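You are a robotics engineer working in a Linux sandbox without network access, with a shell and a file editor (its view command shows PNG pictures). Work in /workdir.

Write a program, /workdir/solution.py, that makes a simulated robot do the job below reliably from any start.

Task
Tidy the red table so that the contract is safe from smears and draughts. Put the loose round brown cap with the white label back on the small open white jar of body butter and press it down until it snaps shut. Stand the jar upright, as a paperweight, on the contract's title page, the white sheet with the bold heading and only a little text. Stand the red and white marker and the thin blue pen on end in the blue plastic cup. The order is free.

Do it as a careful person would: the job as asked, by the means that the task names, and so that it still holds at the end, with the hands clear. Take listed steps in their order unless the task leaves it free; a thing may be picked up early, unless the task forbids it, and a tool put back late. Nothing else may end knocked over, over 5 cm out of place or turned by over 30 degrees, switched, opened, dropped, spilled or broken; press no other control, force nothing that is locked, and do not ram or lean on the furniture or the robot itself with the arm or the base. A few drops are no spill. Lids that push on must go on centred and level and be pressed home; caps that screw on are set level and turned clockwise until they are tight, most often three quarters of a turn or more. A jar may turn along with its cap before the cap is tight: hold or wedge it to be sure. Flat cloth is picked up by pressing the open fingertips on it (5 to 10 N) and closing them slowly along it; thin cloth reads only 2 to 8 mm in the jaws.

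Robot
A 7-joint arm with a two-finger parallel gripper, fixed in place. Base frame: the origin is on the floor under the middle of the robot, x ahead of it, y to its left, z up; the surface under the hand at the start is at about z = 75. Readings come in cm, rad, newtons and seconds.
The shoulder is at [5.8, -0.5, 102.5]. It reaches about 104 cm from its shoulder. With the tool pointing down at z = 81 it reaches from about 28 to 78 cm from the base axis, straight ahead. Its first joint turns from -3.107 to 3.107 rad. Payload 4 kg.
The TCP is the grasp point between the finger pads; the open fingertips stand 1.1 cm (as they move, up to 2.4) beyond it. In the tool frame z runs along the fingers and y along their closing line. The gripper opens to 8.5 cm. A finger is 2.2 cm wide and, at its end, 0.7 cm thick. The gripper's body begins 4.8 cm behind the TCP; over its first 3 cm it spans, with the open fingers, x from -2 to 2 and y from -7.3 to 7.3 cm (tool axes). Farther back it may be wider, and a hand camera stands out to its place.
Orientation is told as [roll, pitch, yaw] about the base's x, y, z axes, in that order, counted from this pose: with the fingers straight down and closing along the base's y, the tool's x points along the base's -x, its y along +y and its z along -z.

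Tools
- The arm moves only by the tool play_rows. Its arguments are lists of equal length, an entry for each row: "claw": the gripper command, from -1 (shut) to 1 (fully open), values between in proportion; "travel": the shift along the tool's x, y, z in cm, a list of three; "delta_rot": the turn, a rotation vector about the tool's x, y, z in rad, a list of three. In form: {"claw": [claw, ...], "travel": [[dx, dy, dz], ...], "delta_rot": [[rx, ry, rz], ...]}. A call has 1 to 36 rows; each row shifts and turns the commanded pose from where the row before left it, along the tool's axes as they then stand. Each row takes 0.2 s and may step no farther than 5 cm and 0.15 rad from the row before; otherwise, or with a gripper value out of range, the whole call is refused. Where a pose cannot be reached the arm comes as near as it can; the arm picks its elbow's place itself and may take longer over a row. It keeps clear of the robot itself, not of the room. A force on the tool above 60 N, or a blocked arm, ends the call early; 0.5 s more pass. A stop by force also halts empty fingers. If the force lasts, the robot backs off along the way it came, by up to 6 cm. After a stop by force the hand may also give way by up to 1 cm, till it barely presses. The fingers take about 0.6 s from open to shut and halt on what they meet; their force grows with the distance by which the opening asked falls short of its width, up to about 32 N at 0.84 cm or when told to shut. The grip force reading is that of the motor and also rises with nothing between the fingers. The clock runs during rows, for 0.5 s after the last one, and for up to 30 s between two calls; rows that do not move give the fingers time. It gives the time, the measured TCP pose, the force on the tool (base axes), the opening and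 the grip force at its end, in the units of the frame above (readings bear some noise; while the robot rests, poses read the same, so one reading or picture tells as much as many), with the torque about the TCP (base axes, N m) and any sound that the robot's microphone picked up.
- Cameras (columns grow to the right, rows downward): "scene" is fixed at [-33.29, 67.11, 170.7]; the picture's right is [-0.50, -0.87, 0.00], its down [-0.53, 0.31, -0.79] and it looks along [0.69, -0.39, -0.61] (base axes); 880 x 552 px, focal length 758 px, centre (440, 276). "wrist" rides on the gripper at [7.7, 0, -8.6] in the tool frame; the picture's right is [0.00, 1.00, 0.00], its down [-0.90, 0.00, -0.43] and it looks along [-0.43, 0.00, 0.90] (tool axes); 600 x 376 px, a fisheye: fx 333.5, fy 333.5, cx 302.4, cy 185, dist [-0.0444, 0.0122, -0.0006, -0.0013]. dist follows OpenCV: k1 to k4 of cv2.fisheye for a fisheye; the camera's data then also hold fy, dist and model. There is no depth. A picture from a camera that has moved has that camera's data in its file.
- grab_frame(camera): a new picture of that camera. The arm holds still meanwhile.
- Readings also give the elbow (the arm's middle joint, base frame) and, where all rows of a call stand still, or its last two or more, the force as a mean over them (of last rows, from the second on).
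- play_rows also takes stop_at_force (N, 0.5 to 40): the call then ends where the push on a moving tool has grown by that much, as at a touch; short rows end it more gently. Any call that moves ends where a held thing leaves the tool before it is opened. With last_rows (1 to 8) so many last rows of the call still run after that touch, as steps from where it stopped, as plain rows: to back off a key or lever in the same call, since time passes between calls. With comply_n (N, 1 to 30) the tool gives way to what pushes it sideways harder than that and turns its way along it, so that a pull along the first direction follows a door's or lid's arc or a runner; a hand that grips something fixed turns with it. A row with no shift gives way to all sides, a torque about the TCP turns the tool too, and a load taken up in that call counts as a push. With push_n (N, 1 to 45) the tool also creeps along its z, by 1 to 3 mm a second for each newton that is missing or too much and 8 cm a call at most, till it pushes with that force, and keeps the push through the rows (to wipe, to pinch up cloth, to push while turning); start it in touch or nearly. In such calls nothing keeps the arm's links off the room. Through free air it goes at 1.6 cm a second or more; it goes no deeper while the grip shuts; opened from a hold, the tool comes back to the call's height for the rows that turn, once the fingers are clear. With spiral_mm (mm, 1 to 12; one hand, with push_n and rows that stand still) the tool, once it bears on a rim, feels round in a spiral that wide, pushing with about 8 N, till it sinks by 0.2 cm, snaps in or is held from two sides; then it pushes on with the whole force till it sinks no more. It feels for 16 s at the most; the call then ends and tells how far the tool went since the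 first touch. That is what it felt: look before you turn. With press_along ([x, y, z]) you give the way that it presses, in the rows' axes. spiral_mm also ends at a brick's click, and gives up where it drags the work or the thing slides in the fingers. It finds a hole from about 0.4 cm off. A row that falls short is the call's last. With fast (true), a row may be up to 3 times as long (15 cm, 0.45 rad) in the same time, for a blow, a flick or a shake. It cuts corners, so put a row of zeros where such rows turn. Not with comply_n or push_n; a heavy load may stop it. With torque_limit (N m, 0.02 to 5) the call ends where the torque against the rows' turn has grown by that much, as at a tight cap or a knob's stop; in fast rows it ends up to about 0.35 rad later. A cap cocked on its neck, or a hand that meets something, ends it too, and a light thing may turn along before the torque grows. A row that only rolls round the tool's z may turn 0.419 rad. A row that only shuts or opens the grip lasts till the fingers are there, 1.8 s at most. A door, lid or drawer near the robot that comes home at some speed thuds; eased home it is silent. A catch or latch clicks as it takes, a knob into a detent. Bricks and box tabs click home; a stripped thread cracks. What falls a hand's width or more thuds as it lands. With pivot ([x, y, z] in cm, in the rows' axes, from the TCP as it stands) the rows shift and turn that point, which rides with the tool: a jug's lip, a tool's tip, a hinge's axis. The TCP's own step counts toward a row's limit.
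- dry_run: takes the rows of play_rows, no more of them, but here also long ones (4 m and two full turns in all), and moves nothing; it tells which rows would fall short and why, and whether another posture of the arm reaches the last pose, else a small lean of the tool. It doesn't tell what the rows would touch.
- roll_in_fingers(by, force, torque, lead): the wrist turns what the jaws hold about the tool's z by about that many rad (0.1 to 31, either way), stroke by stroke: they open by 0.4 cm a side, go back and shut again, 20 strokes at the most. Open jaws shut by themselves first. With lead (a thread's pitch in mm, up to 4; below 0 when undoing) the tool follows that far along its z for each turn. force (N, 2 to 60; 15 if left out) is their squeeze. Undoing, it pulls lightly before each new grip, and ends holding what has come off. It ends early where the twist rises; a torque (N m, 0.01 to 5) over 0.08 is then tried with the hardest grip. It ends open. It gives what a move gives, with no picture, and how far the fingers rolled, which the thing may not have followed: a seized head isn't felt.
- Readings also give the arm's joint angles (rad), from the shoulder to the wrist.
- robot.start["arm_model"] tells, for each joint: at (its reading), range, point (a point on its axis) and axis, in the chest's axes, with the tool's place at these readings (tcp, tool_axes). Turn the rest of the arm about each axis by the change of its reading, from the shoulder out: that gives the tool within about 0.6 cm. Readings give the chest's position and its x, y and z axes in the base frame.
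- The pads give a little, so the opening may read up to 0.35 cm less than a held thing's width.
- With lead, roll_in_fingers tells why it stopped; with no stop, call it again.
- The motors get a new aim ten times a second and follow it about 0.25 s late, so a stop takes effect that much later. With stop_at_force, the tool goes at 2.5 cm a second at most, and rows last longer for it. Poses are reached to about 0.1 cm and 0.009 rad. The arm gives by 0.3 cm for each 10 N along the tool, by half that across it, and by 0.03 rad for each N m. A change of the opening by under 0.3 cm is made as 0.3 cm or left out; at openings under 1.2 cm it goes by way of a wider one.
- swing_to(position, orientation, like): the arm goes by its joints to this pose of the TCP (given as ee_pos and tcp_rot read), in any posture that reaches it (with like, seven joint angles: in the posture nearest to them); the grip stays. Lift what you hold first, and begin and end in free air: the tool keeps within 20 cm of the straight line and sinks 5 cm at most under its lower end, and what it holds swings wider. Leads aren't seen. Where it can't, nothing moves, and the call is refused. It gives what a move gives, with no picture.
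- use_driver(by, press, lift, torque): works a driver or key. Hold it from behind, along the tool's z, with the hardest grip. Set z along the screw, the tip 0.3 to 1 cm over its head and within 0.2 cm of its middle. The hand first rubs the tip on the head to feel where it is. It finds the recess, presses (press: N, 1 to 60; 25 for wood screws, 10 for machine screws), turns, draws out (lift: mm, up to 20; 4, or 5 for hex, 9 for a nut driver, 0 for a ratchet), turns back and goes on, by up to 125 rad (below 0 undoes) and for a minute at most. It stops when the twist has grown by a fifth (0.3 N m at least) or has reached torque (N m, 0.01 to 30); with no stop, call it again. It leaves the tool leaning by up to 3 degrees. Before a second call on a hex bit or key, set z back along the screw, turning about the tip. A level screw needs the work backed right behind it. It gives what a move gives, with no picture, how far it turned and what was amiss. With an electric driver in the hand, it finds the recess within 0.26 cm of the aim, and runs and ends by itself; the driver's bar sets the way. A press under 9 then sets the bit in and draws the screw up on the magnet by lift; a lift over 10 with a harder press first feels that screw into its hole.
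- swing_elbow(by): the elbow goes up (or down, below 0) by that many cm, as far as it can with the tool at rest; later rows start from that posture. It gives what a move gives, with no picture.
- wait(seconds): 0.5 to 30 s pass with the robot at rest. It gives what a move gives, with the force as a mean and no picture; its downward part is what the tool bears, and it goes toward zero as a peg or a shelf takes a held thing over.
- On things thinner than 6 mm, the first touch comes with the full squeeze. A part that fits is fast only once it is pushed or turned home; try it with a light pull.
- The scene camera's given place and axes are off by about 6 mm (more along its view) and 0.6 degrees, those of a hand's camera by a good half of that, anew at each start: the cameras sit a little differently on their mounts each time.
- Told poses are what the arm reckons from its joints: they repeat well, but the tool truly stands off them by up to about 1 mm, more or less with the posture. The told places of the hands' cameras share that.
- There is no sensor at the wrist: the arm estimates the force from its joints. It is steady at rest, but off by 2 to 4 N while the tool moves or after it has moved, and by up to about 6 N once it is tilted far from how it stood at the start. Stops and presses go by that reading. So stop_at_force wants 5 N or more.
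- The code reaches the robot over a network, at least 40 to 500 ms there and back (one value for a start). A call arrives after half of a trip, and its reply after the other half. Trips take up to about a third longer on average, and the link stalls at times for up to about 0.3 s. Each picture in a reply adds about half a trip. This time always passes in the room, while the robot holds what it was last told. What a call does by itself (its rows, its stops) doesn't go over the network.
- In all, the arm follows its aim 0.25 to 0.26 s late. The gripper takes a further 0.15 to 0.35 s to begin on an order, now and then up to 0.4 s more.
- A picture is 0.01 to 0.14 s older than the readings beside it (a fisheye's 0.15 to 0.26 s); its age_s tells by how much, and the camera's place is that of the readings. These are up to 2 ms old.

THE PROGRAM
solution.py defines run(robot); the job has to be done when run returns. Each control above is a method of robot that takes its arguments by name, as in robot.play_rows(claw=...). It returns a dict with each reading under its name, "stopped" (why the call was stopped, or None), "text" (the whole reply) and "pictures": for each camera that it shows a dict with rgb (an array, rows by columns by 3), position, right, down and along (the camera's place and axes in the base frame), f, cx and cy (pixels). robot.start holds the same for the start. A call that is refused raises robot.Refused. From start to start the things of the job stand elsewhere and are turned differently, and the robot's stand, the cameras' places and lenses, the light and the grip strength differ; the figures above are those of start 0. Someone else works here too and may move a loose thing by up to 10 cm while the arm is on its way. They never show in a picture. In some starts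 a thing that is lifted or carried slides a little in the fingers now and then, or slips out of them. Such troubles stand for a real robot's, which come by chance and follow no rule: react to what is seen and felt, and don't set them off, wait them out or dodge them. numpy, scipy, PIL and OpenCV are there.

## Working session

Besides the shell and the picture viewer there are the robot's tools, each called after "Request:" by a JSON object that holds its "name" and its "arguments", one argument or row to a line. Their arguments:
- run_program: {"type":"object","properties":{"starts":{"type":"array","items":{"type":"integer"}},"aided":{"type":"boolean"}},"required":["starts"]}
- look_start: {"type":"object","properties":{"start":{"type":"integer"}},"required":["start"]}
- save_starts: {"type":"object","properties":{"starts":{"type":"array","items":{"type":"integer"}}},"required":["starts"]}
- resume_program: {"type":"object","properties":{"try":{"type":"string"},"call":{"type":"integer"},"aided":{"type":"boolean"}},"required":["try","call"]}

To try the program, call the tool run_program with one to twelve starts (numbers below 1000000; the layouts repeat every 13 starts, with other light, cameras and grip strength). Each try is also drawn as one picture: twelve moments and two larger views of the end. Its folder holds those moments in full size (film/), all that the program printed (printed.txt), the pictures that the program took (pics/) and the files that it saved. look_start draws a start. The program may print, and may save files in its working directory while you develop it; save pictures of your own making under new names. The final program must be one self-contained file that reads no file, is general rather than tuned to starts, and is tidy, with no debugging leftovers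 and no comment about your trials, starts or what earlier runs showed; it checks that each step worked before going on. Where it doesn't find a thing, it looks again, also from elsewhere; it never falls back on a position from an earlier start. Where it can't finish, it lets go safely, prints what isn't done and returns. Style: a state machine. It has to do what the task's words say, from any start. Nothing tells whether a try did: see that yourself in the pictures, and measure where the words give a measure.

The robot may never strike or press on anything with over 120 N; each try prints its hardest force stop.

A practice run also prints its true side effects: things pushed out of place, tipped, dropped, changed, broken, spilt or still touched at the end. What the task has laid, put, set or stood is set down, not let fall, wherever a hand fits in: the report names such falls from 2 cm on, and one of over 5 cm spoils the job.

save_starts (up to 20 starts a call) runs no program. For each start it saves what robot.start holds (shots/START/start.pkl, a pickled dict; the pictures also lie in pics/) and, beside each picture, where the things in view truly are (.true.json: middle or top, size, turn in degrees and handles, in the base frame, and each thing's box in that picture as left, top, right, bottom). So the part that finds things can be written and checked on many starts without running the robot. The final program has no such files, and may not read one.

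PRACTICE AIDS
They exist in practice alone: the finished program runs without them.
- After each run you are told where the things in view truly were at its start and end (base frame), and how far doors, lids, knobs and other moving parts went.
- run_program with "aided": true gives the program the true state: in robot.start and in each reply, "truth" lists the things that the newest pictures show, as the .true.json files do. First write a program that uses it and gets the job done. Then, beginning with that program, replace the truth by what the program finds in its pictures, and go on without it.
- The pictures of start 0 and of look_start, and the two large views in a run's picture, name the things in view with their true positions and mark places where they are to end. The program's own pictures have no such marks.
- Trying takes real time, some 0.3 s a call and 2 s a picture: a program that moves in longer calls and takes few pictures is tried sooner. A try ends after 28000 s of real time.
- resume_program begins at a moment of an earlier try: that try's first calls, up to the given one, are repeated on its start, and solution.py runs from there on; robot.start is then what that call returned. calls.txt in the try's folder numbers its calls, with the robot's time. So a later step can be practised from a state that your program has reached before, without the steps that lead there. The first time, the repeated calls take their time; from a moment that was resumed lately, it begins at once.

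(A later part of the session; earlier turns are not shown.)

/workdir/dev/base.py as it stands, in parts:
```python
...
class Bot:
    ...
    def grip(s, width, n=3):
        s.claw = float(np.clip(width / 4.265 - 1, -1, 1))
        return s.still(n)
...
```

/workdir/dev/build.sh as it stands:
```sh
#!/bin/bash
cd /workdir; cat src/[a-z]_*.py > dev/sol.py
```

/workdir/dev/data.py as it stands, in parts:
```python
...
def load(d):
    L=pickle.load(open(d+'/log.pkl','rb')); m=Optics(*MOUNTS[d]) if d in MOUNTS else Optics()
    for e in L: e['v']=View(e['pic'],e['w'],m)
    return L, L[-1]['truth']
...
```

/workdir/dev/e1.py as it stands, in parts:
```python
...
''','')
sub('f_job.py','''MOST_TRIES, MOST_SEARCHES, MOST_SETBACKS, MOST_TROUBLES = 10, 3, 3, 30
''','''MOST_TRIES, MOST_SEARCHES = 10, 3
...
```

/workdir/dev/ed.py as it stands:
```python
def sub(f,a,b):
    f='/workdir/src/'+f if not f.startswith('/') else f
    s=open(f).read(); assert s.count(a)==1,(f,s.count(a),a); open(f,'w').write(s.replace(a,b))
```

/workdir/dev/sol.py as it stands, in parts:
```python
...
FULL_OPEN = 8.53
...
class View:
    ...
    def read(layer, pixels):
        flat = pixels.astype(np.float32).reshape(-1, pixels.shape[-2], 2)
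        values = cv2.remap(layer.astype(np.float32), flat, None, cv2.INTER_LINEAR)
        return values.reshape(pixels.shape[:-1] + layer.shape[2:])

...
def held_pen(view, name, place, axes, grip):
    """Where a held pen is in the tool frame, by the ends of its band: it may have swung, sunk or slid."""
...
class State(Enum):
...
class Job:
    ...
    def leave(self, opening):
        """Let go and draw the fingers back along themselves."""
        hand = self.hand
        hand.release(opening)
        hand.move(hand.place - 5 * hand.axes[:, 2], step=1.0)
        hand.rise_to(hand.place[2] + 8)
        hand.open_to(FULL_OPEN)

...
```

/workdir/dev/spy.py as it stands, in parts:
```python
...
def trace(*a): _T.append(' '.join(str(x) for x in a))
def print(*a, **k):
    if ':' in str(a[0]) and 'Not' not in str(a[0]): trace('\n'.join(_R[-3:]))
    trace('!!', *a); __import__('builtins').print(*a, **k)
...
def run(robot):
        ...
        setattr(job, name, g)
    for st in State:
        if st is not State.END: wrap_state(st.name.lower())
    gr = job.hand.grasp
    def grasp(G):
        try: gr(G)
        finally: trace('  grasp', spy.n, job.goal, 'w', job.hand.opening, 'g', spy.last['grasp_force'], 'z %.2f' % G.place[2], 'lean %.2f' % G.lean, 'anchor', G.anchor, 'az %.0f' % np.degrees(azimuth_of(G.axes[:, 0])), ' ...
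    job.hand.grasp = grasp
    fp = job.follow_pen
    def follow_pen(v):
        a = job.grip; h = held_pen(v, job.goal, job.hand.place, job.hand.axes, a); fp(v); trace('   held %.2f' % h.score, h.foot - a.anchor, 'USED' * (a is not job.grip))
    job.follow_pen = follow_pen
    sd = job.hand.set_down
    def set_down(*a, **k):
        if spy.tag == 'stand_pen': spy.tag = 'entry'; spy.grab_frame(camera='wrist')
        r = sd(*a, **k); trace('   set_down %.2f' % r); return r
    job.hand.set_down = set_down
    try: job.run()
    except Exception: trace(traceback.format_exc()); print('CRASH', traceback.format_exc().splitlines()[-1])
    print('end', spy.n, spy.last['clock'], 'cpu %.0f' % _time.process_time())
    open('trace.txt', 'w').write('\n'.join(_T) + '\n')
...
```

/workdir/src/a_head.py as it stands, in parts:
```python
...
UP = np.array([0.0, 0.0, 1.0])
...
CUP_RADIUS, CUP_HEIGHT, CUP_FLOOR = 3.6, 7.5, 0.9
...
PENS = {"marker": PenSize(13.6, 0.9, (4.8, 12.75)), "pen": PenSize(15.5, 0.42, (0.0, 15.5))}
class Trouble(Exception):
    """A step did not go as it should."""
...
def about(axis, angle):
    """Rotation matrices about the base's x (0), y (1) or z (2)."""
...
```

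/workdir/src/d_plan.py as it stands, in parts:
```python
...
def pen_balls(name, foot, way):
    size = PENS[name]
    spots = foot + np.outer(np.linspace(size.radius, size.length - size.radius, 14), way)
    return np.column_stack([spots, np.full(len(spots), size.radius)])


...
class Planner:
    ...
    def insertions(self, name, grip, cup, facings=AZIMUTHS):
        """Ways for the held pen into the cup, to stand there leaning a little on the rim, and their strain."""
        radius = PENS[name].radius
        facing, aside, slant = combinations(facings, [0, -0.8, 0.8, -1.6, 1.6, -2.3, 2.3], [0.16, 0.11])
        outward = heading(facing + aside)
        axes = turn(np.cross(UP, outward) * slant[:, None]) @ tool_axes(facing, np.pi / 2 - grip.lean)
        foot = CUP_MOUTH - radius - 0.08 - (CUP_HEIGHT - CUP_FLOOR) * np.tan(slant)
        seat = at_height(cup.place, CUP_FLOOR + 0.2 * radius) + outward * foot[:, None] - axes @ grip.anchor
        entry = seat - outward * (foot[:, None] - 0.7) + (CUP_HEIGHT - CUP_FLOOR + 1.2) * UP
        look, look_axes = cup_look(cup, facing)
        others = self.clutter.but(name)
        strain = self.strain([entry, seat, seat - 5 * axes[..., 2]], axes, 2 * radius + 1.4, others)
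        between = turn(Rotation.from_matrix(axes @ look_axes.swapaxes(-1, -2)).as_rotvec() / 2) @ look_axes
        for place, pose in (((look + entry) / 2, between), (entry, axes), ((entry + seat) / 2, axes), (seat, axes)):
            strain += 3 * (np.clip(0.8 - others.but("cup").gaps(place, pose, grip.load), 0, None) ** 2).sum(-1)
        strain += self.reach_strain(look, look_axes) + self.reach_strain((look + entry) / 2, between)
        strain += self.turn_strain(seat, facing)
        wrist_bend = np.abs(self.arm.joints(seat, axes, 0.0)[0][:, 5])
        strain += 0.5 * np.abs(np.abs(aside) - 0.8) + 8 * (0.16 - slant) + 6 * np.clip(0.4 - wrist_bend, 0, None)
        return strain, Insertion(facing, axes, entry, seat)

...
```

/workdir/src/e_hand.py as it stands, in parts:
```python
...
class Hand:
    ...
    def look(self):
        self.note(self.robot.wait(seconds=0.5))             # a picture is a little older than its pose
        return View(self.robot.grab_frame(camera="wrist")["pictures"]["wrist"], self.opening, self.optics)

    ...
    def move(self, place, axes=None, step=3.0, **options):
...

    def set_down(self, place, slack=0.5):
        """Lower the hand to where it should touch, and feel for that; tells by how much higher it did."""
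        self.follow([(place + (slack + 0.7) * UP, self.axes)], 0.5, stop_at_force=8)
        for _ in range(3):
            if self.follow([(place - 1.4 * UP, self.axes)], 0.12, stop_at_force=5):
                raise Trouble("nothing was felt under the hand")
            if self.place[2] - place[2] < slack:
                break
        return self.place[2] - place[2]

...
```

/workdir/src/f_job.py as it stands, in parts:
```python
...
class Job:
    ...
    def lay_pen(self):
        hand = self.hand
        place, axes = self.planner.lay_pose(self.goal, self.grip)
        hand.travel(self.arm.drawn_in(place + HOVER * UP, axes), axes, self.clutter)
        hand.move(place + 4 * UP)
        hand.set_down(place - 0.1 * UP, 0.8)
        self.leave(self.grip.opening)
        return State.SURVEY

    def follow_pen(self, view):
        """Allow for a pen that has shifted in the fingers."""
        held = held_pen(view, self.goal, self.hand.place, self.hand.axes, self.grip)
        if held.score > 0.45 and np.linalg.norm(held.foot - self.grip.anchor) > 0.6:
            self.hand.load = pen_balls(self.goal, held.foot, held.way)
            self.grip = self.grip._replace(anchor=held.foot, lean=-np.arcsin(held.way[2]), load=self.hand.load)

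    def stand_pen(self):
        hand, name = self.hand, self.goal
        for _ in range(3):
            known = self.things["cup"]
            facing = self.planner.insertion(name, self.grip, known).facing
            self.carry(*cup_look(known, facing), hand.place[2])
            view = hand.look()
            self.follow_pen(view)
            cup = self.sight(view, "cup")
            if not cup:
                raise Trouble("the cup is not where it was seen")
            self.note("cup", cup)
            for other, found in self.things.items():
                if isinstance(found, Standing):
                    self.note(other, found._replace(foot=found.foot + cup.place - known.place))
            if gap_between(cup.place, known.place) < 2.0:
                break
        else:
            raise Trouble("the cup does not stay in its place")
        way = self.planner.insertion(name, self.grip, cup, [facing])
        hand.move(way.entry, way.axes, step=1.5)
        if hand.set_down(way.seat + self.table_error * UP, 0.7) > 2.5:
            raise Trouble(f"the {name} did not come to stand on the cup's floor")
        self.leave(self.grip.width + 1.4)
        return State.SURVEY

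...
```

View /workdir/pics/m.png

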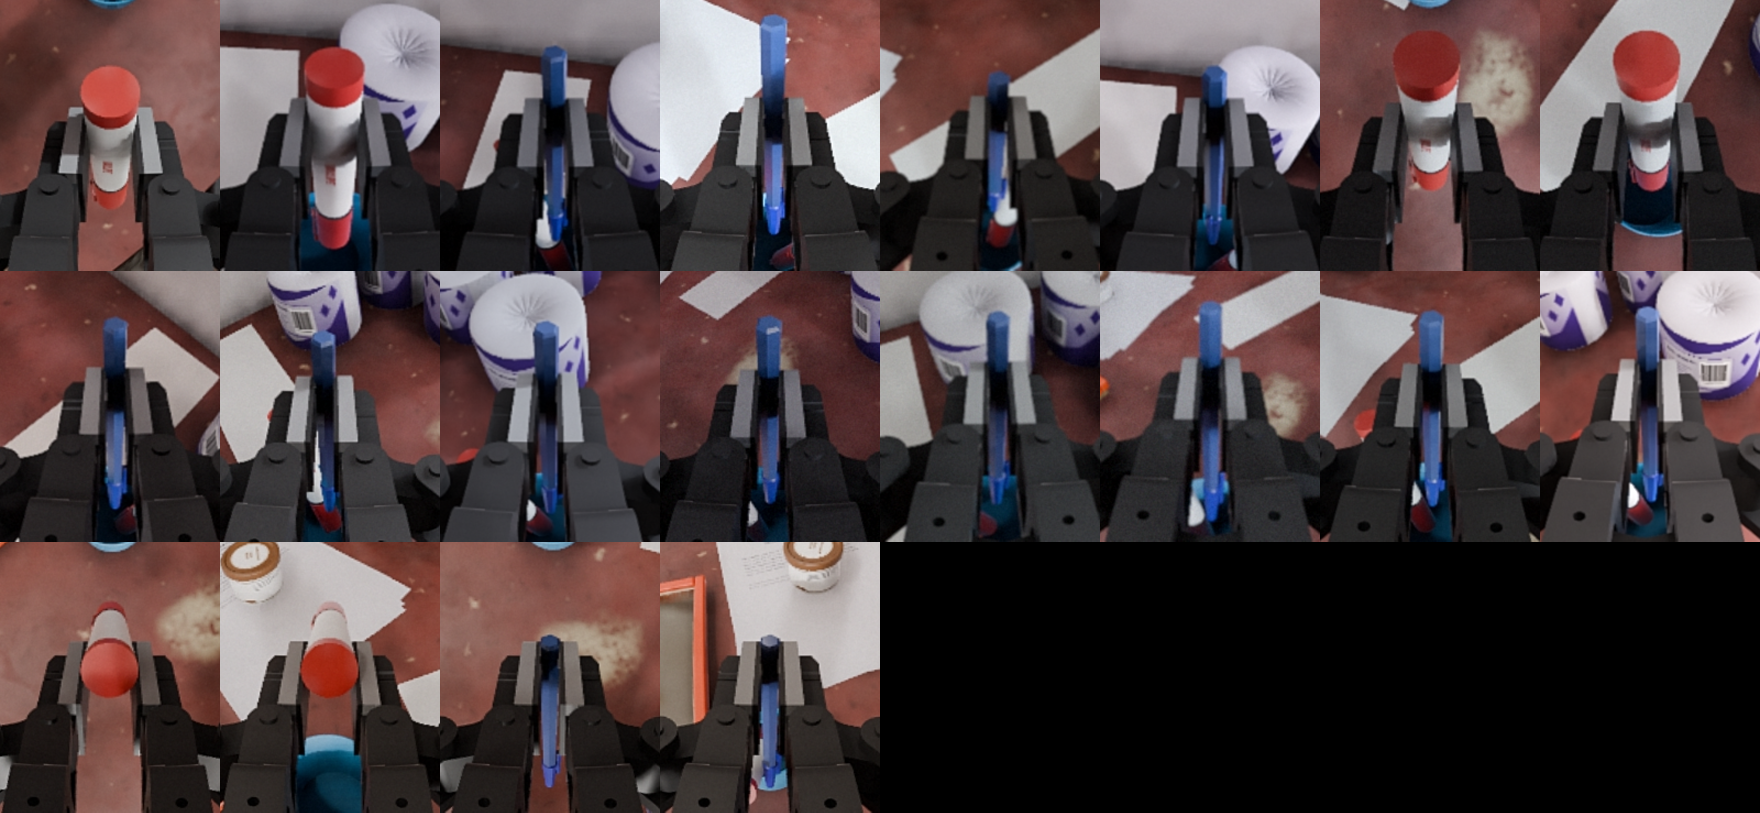

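```bash
cd /workdir/dev; python3 - <<'E'
from ed import sub
sub('d_plan.py','(CUP_HEIGHT - CUP_FLOOR + 1.2) * UP','(CUP_HEIGHT - CUP_FLOOR + 3.2) * UP')
sub('e_hand.py','def set_down(self, place, slack=0.5):','def set_down(self, place, slack=0.5, caution=0.7):')
sub('e_hand.py','(slack + 0.7) * UP','(slack + caution) * UP')
sub('f_job.py','''    def follow_pen(self, view):
        """Allow for a pen that has shifted in the fingers."""
        held = held_pen(view, self.goal, self.hand.place, self.hand.axes, self.grip)
        if held.score > 0.45 and np.linalg.norm(held.foot - self.grip.anchor) > 0.6:
''','''    def pen_in_hand(self, view, sure):
        """Where the held pen is; one that is not found may hang anywhere under the fingers."""
        name = self.goal
        held = held_pen(view, name, self.hand.place, self.hand.axes, self.grip)
        if held.score < sure:
            ways = about(1, [0.3, 0.8, 1.3, 1.8])[..., 0]
            self.hand.load = np.vstack([pen_balls(name, -way * PENS[name].length, way) for way in ways])
            raise Trouble(f"the {name} is not seen where the fingers took it")
        return held

    def follow_pen(self, view):
        """Allow for a pen that has shifted in the fingers."""
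        held = self.pen_in_hand(view, 0.35)
        if np.linalg.norm(held.foot - self.grip.anchor) > 0.6:
''')
sub('f_job.py','''        if hand.set_down(way.seat + self.table_error * UP, 0.7) > 2.5:''','''        self.pen_in_hand(hand.look(), 0.1)
        if hand.set_down(way.seat + self.table_error * UP, 0.7, caution=2.3) > 3.0:''')
sub('f_job.py','''        hand.move(place + 4 * UP)
        hand.set_down(place - 0.1''','''        hand.move(place + 4 * UP, stop_at_force=25)
        hand.set_down(place - 0.1''')
sub('/workdir/dev/spy.py',"""        if spy.tag == 'stand_pen': spy.tag = 'entry'; spy.grab_frame(camera='wrist')
""","")
sub('/workdir/dev/spy.py',"""    fp = job.follow_pen
    def follow_pen(v):
        a = job.grip; h = held_pen(v, job.goal, job.hand.place, job.hand.axes, a); fp(v); trace('   held %.2f' % h.score, h.foot - a.anchor, 'USED' * (a is not job.grip))
    job.follow_pen = follow_pen
""","""    fp = job.pen_in_hand
    def pen_in_hand(v, sure):
        if sure < 0.2: spy.log[-1]['tag'] = 'entry'
        a = job.grip; h = held_pen(v, job.goal, job.hand.place, job.hand.axes, a); trace('   held' if sure > 0.2 else '   entry', '%.2f' % h.score, h.foot - a.anchor)
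        return fp(v, sure)
    job.pen_in_hand = pen_in_hand
""")
E
cd ..; bash dev/tr.sh 025_start135 | head -24; sed -n 110,260p src/a_head.py; cat src/d_clutter.py
```

```text
== 025_start135
stock 49 87.0 cup 1.16 [60.78 20.08] | open jar 1.09 [59.44 -1.06] | cap 0.91 [42.02 -0.99] | marker 1.15 [74.81 -7.45] | pen 0.98 [ 44.65 -36.99] -> TAKE_CAP cap
  grasp 60 cap w 7.22 g 22.6 z 76.66 lean 0.00 anchor [0.06 0.   0.74] az -0 tilt 0.00 
   call 61 123.5  [41.92, -1.05, 82.64] w 6.04 F [1.0, -0.9, -1.0]  6: the held thing left the tool; the commande None 
      59  [41.93, -1.07, 76.66] [0.005, 0.0, 3.14] w8.5 g0.0 F[0.9, -0.9, 2.0] [-0.05 -0.03  3.43] 
      60  [41.92, -1.06, 76.68] [0.004, 0.0, 3.142] w7.22 g22.6 F[1.0, -1.3, 1.9] [0. 0. 0.] 
      61  [41.92, -1.05, 82.64] [0.004, 0.004, 3.14] w6.04 g2.3 F[1.0, -0.9, -1.0] [ 0.    0.02 -5.97] stopped  6: the held thing left the tool; the commanded pose is now the measured one
!! FIT_CAP: the thing slipped out of the fingers
stock 99 172.8 cup 1.17 [60.78 20.04] | open jar 1.10 [59.44 -1.06] | cap 0.86 [42.02 -1.61] | marker 1.15 [74.81 -7.38] | pen 0.98 [ 44.65 -36.99] -> TAKE_CAP cap
  grasp 110 cap w 7.1 g 22.4 z 76.75 lean 0.00 anchor [0.04 0.   0.83] az -15 tilt 0.00 
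   set_down -0.02
   call 119 222.5  [59.46, -0.97, 81.61] w 7.06 F [-2.4, -0.8, 13.8]  snap 
stock 158 272.0 shut jar 1.13 [59.35 -1.08] | cup 1.17 [60.75 20.02] | marker 1.15 [74.81 -7.45] | pen 0.98 [ 44.72 -36.99] -> TAKE_JAR jar
  grasp 168 jar w 7.18 g 22.2 z 79.99 lean 0.35 anchor [ 0.11 -0.   -0.29] az -0 tilt 0.00 
   set_down -0.01
stock 211 358.5 shut jar 1.07 [55.82 53.91] | cup 1.17 [60.75 20.03] | marker 1.15 [74.74 -7.45] | pen 0.99 [ 44.58 -36.99] -> TAKE_PEN marker
   set_down 0.06
  grasp 223 marker w 1.68 g 23.0 z 77.57 lean 0.20 anchor [-8.96 -0.    3.52] az -177 tilt 0.00 
   call 228 403.6  [56.34, 3.75, 95.96] w 0.0 F [-0.1, -0.2, 1.4]  4: the held thing left the tool; the commande thud 
      226  [71.95, -7.51, 87.01] [-0.002, -0.2, 0.054] w1.68 g22.6 F[0.5, -0.2, 0.6] [-0.09 -0.   -0.45] 
      227  [57.23, 2.32, 95.38] [-0.005, 0.227, 2.753] w1.68 g22.7 F[0.7, -1.1, 0.4] [-4.36 10.96 -9.66] 
      228  [56.34, 3.75, 95.96] [0.005, 0.265, 3.018] w0.0 g18.8 F[-0.1, -0.2, 1.4] [ 1.15 -6.54 -3.01] stopped  4: the held thing left the tool; the commanded pose is now the measured one
!! STAND_PEN: the thing slipped out of the fingers
stock 266 451.1 shut jar 1.06 [55.82 53.91] | cup 1.16 [60.75 20.  ] | marker 1.00 [62.95  1.78] | pen 0.98 [ 44.72 -37.06] -> TAKE_PEN marker
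    """How far the fingertips stand beyond the TCP."""
    return np.interp(opening, [0, 2, 4, 6.4, 7.2, 8.5], [2.4, 2.4, 2.25, 1.83, 1.56, 1.08])


def finger_balls(opening):
    """The fingers and their links as balls: rows of x, y, z, radius in the tool frame."""
    half, tip = opening / 2, finger_reach(opening)
    pads = [(x, half + 0.55, tip - z, 0.65) for x in (-0.5, 0.5) for z in (0.65, 1.6, 2.6, 3.6)]
    joint = np.array([half + 2.5, tip - 4.9])
    knuckle = np.array([5.4 + 0.12 * opening, -6.6 - 0.025 * opening ** 2])
    links = [(x, *(joint + (knuckle - joint) * s), 1.0) for x in (-0.6, 0.6) for s in (0, 0.33, 0.67, 1)]
    inner = [(x, half + 1.0, tip - 4.6, 0.95) for x in (-1.0, 1.0)]
    side = np.array(pads + links + inner)
    return np.vstack([side, side * [1, -1, 1, 1]])


def hand_balls(opening):
    """The whole hand with its cameras and the wrist as balls."""
    body = [(0, -2, -7, 2.4), (0, 2, -7, 2.4), (8.2, 0, -9.8, 1.9), (5, 0, -11.3, 1.2),
            (-4.3, 0, -9.5, 1.8), (-4.3, 0, -11, 1.8)]
    body += [(5.7, y, -15.2, 2.2) for y in (-3, 0, 3)]
    body += [(0, 0, z, 4.2) for z in (-12.5, -16, -20, -24, -28, -31)]
    return np.vstack([finger_balls(opening), body])


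class Arm:
    """Closed-form kinematics of the shoulder-elbow-wrist arm, for judging and choosing postures."""

    SWIVELS = np.radians([0, 15, -15, 30, -30, 45, -45])

    def __init__(self, start):
        model = start["arm_model"]
        points = np.array(model["point"]) + start["chest position"]
        tcp = np.array(model["tcp"]) + start["chest position"]
        self.shoulder = np.array([points[0][0], points[0][1], points[1][2]])
        self.upper, self.fore, self.hand = np.linalg.norm(np.diff([*points[1::2], tcp], axis=0), axis=1)
        self.limits = np.array(model["range"])

    def azimuth(self, place):
        return azimuth_of(np.asarray(place) - self.shoulder)

    def pose(self, q):
        q = np.moveaxis(q, -1, 0)
        upper = about(2, q[0]) @ about(1, q[1])
        fore = upper @ about(2, -q[2]) @ about(1, q[3])
        axes = fore @ about(2, -q[4]) @ about(1, q[5]) @ about(2, np.pi - q[6])
        return self.shoulder + self.upper * upper[..., 2] + self.fore * fore[..., 2] + self.hand * axes[..., 2], axes

    def joints(self, place, axes, swivel):
        """Joint angles with the elbow up and swung aside by `swivel`, and their room to the limits."""
        line = place - self.hand * axes[..., 2] - self.shoulder
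        span = np.linalg.norm(line, axis=-1)
        along = line / span[..., None]
        side = unit(np.cross(UP, along))
        lift = np.cos(swivel) * np.cross(along, side) + np.sin(swivel) * side
        spread = np.clip((self.upper ** 2 + span ** 2 - self.fore ** 2) / (2 * self.upper * span), -1, 1)
        upper = spread[..., None] * along + np.sqrt(1 - spread ** 2)[..., None] * lift
        forward = np.sign((upper[..., :2] * along[..., :2]).sum(-1))
        q1 = azimuth_of(upper * forward[..., None])
        q2 = forward * np.arccos(upper[..., 2])
        frame = about(2, q1) @ about(1, q2)
        fore = apply(frame.swapaxes(-1, -2), unit(line - self.upper * upper))
        q3, q4 = -azimuth_of(fore), np.arccos(np.clip(fore[..., 2], -1, 1))
        frame = frame @ about(2, -q3) @ about(1, q4)
        wrist = frame.swapaxes(-1, -2) @ axes @ np.diag([-1.0, -1.0, 1.0])
        bend = np.where(wrist[..., 0, 2] < 0, -1.0, 1.0)
        q5 = -np.arctan2(bend * wrist[..., 1, 2], bend * wrist[..., 0, 2])
        q6 = bend * np.arccos(np.clip(wrist[..., 2, 2], -1, 1))
        q7 = -np.arctan2(bend * wrist[..., 2, 1], -bend * wrist[..., 2, 0])
        q = np.stack([q1, q2, q3, q4, q5, q6, q7], -1)
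        room = np.minimum(q - self.limits[:, 0], self.limits[:, 1] - q)
        room[..., 3] = np.minimum(room[..., 3], (self.upper + self.fore - 0.3 - span) / 8)
        return q, room.min(-1)

    def choices(self, place, axes):
        """Postures for several swivels, and their merit: the room to the limits, less a bit for swivel."""
        postures, rooms = zip(*(self.joints(place, axes, swivel) for swivel in self.SWIVELS))
        return postures, [np.minimum(room, 0.5) - 0.15 * abs(swivel) for room, swivel in zip(rooms, self.SWIVELS)]

    def posture(self, place, axes):
        postures, merits = self.choices(place, axes)
        return postures[int(np.argmax(merits))]

    def room(self, place, axes):
        """Room to the joint limits, 0.5 at most; below zero the pose is out of reach."""
        return np.max(self.choices(place, axes)[1], axis=0)

    def drawn_in(self, place, axes):
        """The place, brought toward the shoulder as far as the arm's length asks for."""
        line = place - self.hand * axes[:, 2] - self.shoulder
        most = np.sqrt((self.upper + self.fore - 1.5) ** 2 - line[2] ** 2)
        return place - heading(azimuth_of(line)) * max(0.0, np.hypot(*line[:2]) - most)

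# ---------------------------------------------------------------------------------- obstacles

FLOOR_PLAN = Grid(WORK_AREA, 0.6)
TALLEST = 12.0                      # how high loose things on the table are taken to reach


def distance_from(place):
    return np.hypot(FLOOR_PLAN.x - place[0], FLOOR_PLAN.y - place[1])


def posts_of(name, found):
    """A known thing as upright cylinders: rows of x, y, radius, lowest and highest height."""
    if name not in PENS:
        radius = {"open jar": JAR_RADIUS, "cup": CUP_RADIUS}.get(name, CAP_RADIUS)
        return np.array([(*found.place[:2], radius, -1.0, PATTERNS[name].height)])
    size = PENS[name]
    if isinstance(found, Standing):
        end, way = found.foot, found.way
    else:
        way = heading(found.angle)
        end = found.place + size.radius * UP - way * size.length / 2
    spots = end + np.outer(np.linspace(size.radius, size.length - size.radius, 14), way) - TABLE * UP
    return np.array([(x, y, size.radius, z - size.radius, z + size.radius) for x, y, z in spots])


def on_page(page, points, margin=0.0):
    local = np.abs((points - page.place) @ about(2, page.angle))
    return (local[..., 0] < PAGE_LENGTH / 2 + margin) & (local[..., 1] < PAGE_WIDTH / 2 + margin)


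def table_edge(views):
    """The x at which the table begins."""
    redness = np.median(Mosaic(views, FLOOR_PLAN, 0).layer("red"), axis=1)[:len(FLOOR_PLAN.x) // 2]
    return FLOOR_PLAN.x[np.argmax(redness[2:] - redness[:-2]) + 1, 0]


def carve(views, page, posts, table):
    """How high unknown things may stand: whatever a view sees bare table or the page through is free."""
    bare = [(view.bare_table() * view.open_sight).astype(np.float32) for view in views]

    def free(height):
        points, seen_through = FLOOR_PLAN.points(height), False
        for view, mask in zip(views, bare):
            pixels = view.pixels(points)
            seen_through = seen_through | (view.read(mask, pixels) > 0.5)
            if page:
                seen_through |= on_page(page, view.onto(pixels, 0), 2.5) & view.sees(pixels)
        return seen_through

    levels = np.arange(1.0, TALLEST + 0.5)
    filled = np.array([~free(level - 0.5) for level in levels])
    borne = np.cumsum(filled, axis=0) > 0.6 * levels[:, None, None]
    heights = ((filled & borne) * levels[:, None, None]).max(0)
    heights[~table] = 0
    for x, y, radius, *_ in itertools.chain(*posts.values()):
        heights[distance_from((x, y)) < radius + 0.9] = 0
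    return ndimage.grey_opening(heights, 3)


class Clutter:
    """What the hand has to keep clear of: a map of heights, and the known things as cylinders."""

    def __init__(self, heights, posts, edge, ground):
        """`edge` is the x at which the table begins, and `ground` marks the cells where a thing may be laid."""
        self.heights, self.posts, self.edge, self.ground = heights, posts, edge, ground
        solid = heights[..., None] > np.arange(TALLEST + 4) + 0.01
        spacing = (FLOOR_PLAN.step, FLOOR_PLAN.step, 1.0)
        self.field = np.where(solid, 0.4 - ndimage.distance_transform_edt(solid, spacing),
                              ndimage.distance_transform_edt(~solid, spacing) - 0.4)

    @classmethod
    def unseen(cls):
        return cls(np.full(FLOOR_PLAN.x.shape, TALLEST), {}, WORK_AREA[0], np.zeros(FLOOR_PLAN.x.shape, bool))

    @classmethod
    def seen_in(cls, views, things):
        posts = {name: posts_of(name, found) for name, found in things.items() if name != "page"}
        page, edge = things.get("page"), table_edge(views)
        table = FLOOR_PLAN.x > edge
        ground = table & ~on_page(page, FLOOR_PLAN.points(0), 2.5) if page else table
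        return cls(carve(views, page, posts, table), posts, edge, ground)

    def but(self, *names):
        """The same without these known things."""
        other = copy.copy(self)
        other.posts = {name: posts for name, posts in self.posts.items() if name not in names}
        return other

    def distance(self, points):
        height = points[..., 2] - TABLE
        cells = np.concatenate([FLOOR_PLAN.cell(points), height[..., None]], -1)
        nearest = ndimage.map_coordinates(self.field, np.moveaxis(cells, -1, 0), order=1, mode="nearest")
        nearest += np.maximum(height - (self.field.shape[2] - 1), 0)
        for x, y, radius, low, high in itertools.chain(*self.posts.values()):
            out = np.hypot(points[..., 0] - x, points[..., 1] - y) - radius
            over = np.maximum(height - high, low - height)
            nearest = np.minimum(nearest, np.where((out > 0) & (over > 0), np.hypot(out, over), np.maximum(out, over)))
        return nearest

    def gaps(self, place, axes, balls, table=False):
        """The gap between each of the balls, carried to these poses, and the clutter."""
        centres = place[..., None, :] + balls[:, :3] @ axes.swapaxes(-1, -2)
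        distance = self.distance(centres)
        return (np.minimum(distance, centres[..., 2] - TABLE) if table else distance) - balls[:, 3]

    def crowding(self, place, axes, balls):
        gaps = self.gaps(place, axes, balls)
        return ((1.6 - gaps).clip(0) ** 2 + 12 * (0.7 - gaps).clip(0) ** 2).sum(-1)
```

```bash
cd /workdir; ls shots | tr '\n' ' '; cat dev/mk.sh; python3 - <<'E'
import pickle
for s in range(13):
    try: r=pickle.load(open(f'shots/{s}/start.pkl','rb')); print(s,r['ee_pos'], r['joint angles'][:2])
    except Exception as e: print(s,e)
E
```

```text
0 1 10 11 12 13 14 15 16 17 18 19 2 3 4 5 6 7 8 9 #!/bin/bash
cd /workdir; bash dev/build.sh
if [ "$1" = final ]; then cp dev/sol.py solution.py; else cat dev/sol.py dev/spy.py > solution.py; fi
python3 -m pyflakes dev/sol.py 2>/dev/null; python3 -c "import ast;ast.parse(open('solution.py').read())"; wc -l dev/sol.py
0 [49.21, -30.27, 98.64] [-0.365, 0.581]
1 [44.49, 11.61, 107.22] [-0.476, 0.424]
2 [47.4, 26.57, 105.73] [0.384, 0.463]
3 [48.2, -15.43, 108.29] [-0.021, 0.344]
4 [51.19, -18.13, 98.7] [0.042, 0.522]
5 [54.19, -4.36, 98.16] [0.386, 0.538]
6 [42.25, 9.66, 108.5] [-0.654, 0.422]
7 [49.93, 14.04, 105.28] [-0.178, 0.478]
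8 [45.48, -3.5, 107.38] [2.115, -0.733]
9 [50.91, -19.12, 101.61] [-0.002, 0.494]
10 [26.78, 37.39, 105.16] [1.056, 0.29]
11 [45.87, -3.46, 104.21] [2.164, -0.885]
12 [46.66, 27.9, 101.12] [0.447, 0.482]
```

```bash
cd /workdir; cat > dev/faults.py <<'E'

# fault injection, chosen by the start pose
_FAULTS = {(49.21, -30.27): 'offset', (44.49, 11.61): 'deaf', (47.4, 26.57): 'tap', (48.2, -15.43): 'loose', (51.19, -18.13): 'letgo', (54.19, -4.36): 'letgopen', (42.25, 9.66): 'bigoffset', (49.93, 14.04): 'jartrouble'}
_Job = Job
class Job(_Job):
    def __init__(s, robot):
        super().__init__(robot); s.fault = _FAULTS.get(tuple(robot.start['ee_pos'][:2])); s.once = True; print('fault', s.fault)
        if s.fault == 'deaf':
            note = s.hand.note
            def deaf(r):
                r = dict(r)
                if s.once: r['heard'] = None
                note(r)
            s.hand.note = deaf
    def first(s, *f):
        if s.fault in f and s.once: s.once = False; return True
    def choose(s):
        r = super().choose()
        if s.fault == 'deaf' and s.tries['cap'] > 1: s.once = False
        if s.fault == 'letgopen': return r if s.goal != 'pen' else State.END
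        if s.fault == 'jartrouble': return r if s.goal in ('cap', 'jar') else State.END
        return r if s.goal == 'cap' else State.END
    def label_in_hand(s, v):
        l = super().label_in_hand(v)
        if s.first('offset'): l = l + [0.45, 0, 0]
        if s.first('bigoffset'): l = l + [0.5, 0.7, 0]
        if s.first('letgo'): s.setbacks = 5; raise Trouble('injected')
        return l
    def press_cap(s):
        if s.first('tap'): s.leave(FULL_OPEN); return State.TAP_CAP
        if s.first('loose'): s.leave(FULL_OPEN); return State.SURVEY
        return super().press_cap()
    def follow_pen(s, v):
        if s.first('letgopen'): s.setbacks = 5; raise Trouble('injected')
        super().follow_pen(v)
    def set_jar(s):
        if s.first('jartrouble'): s.hand.move(s.hand.place + 2 * UP); raise Trouble('injected')
        return super().set_jar()
E
bash dev/build.sh; cat dev/sol.py dev/spy.py dev/faults.py > solution.py; python3 -c "import ast;ast.parse(open('solution.py').read())"
```

```text
(no output)
```

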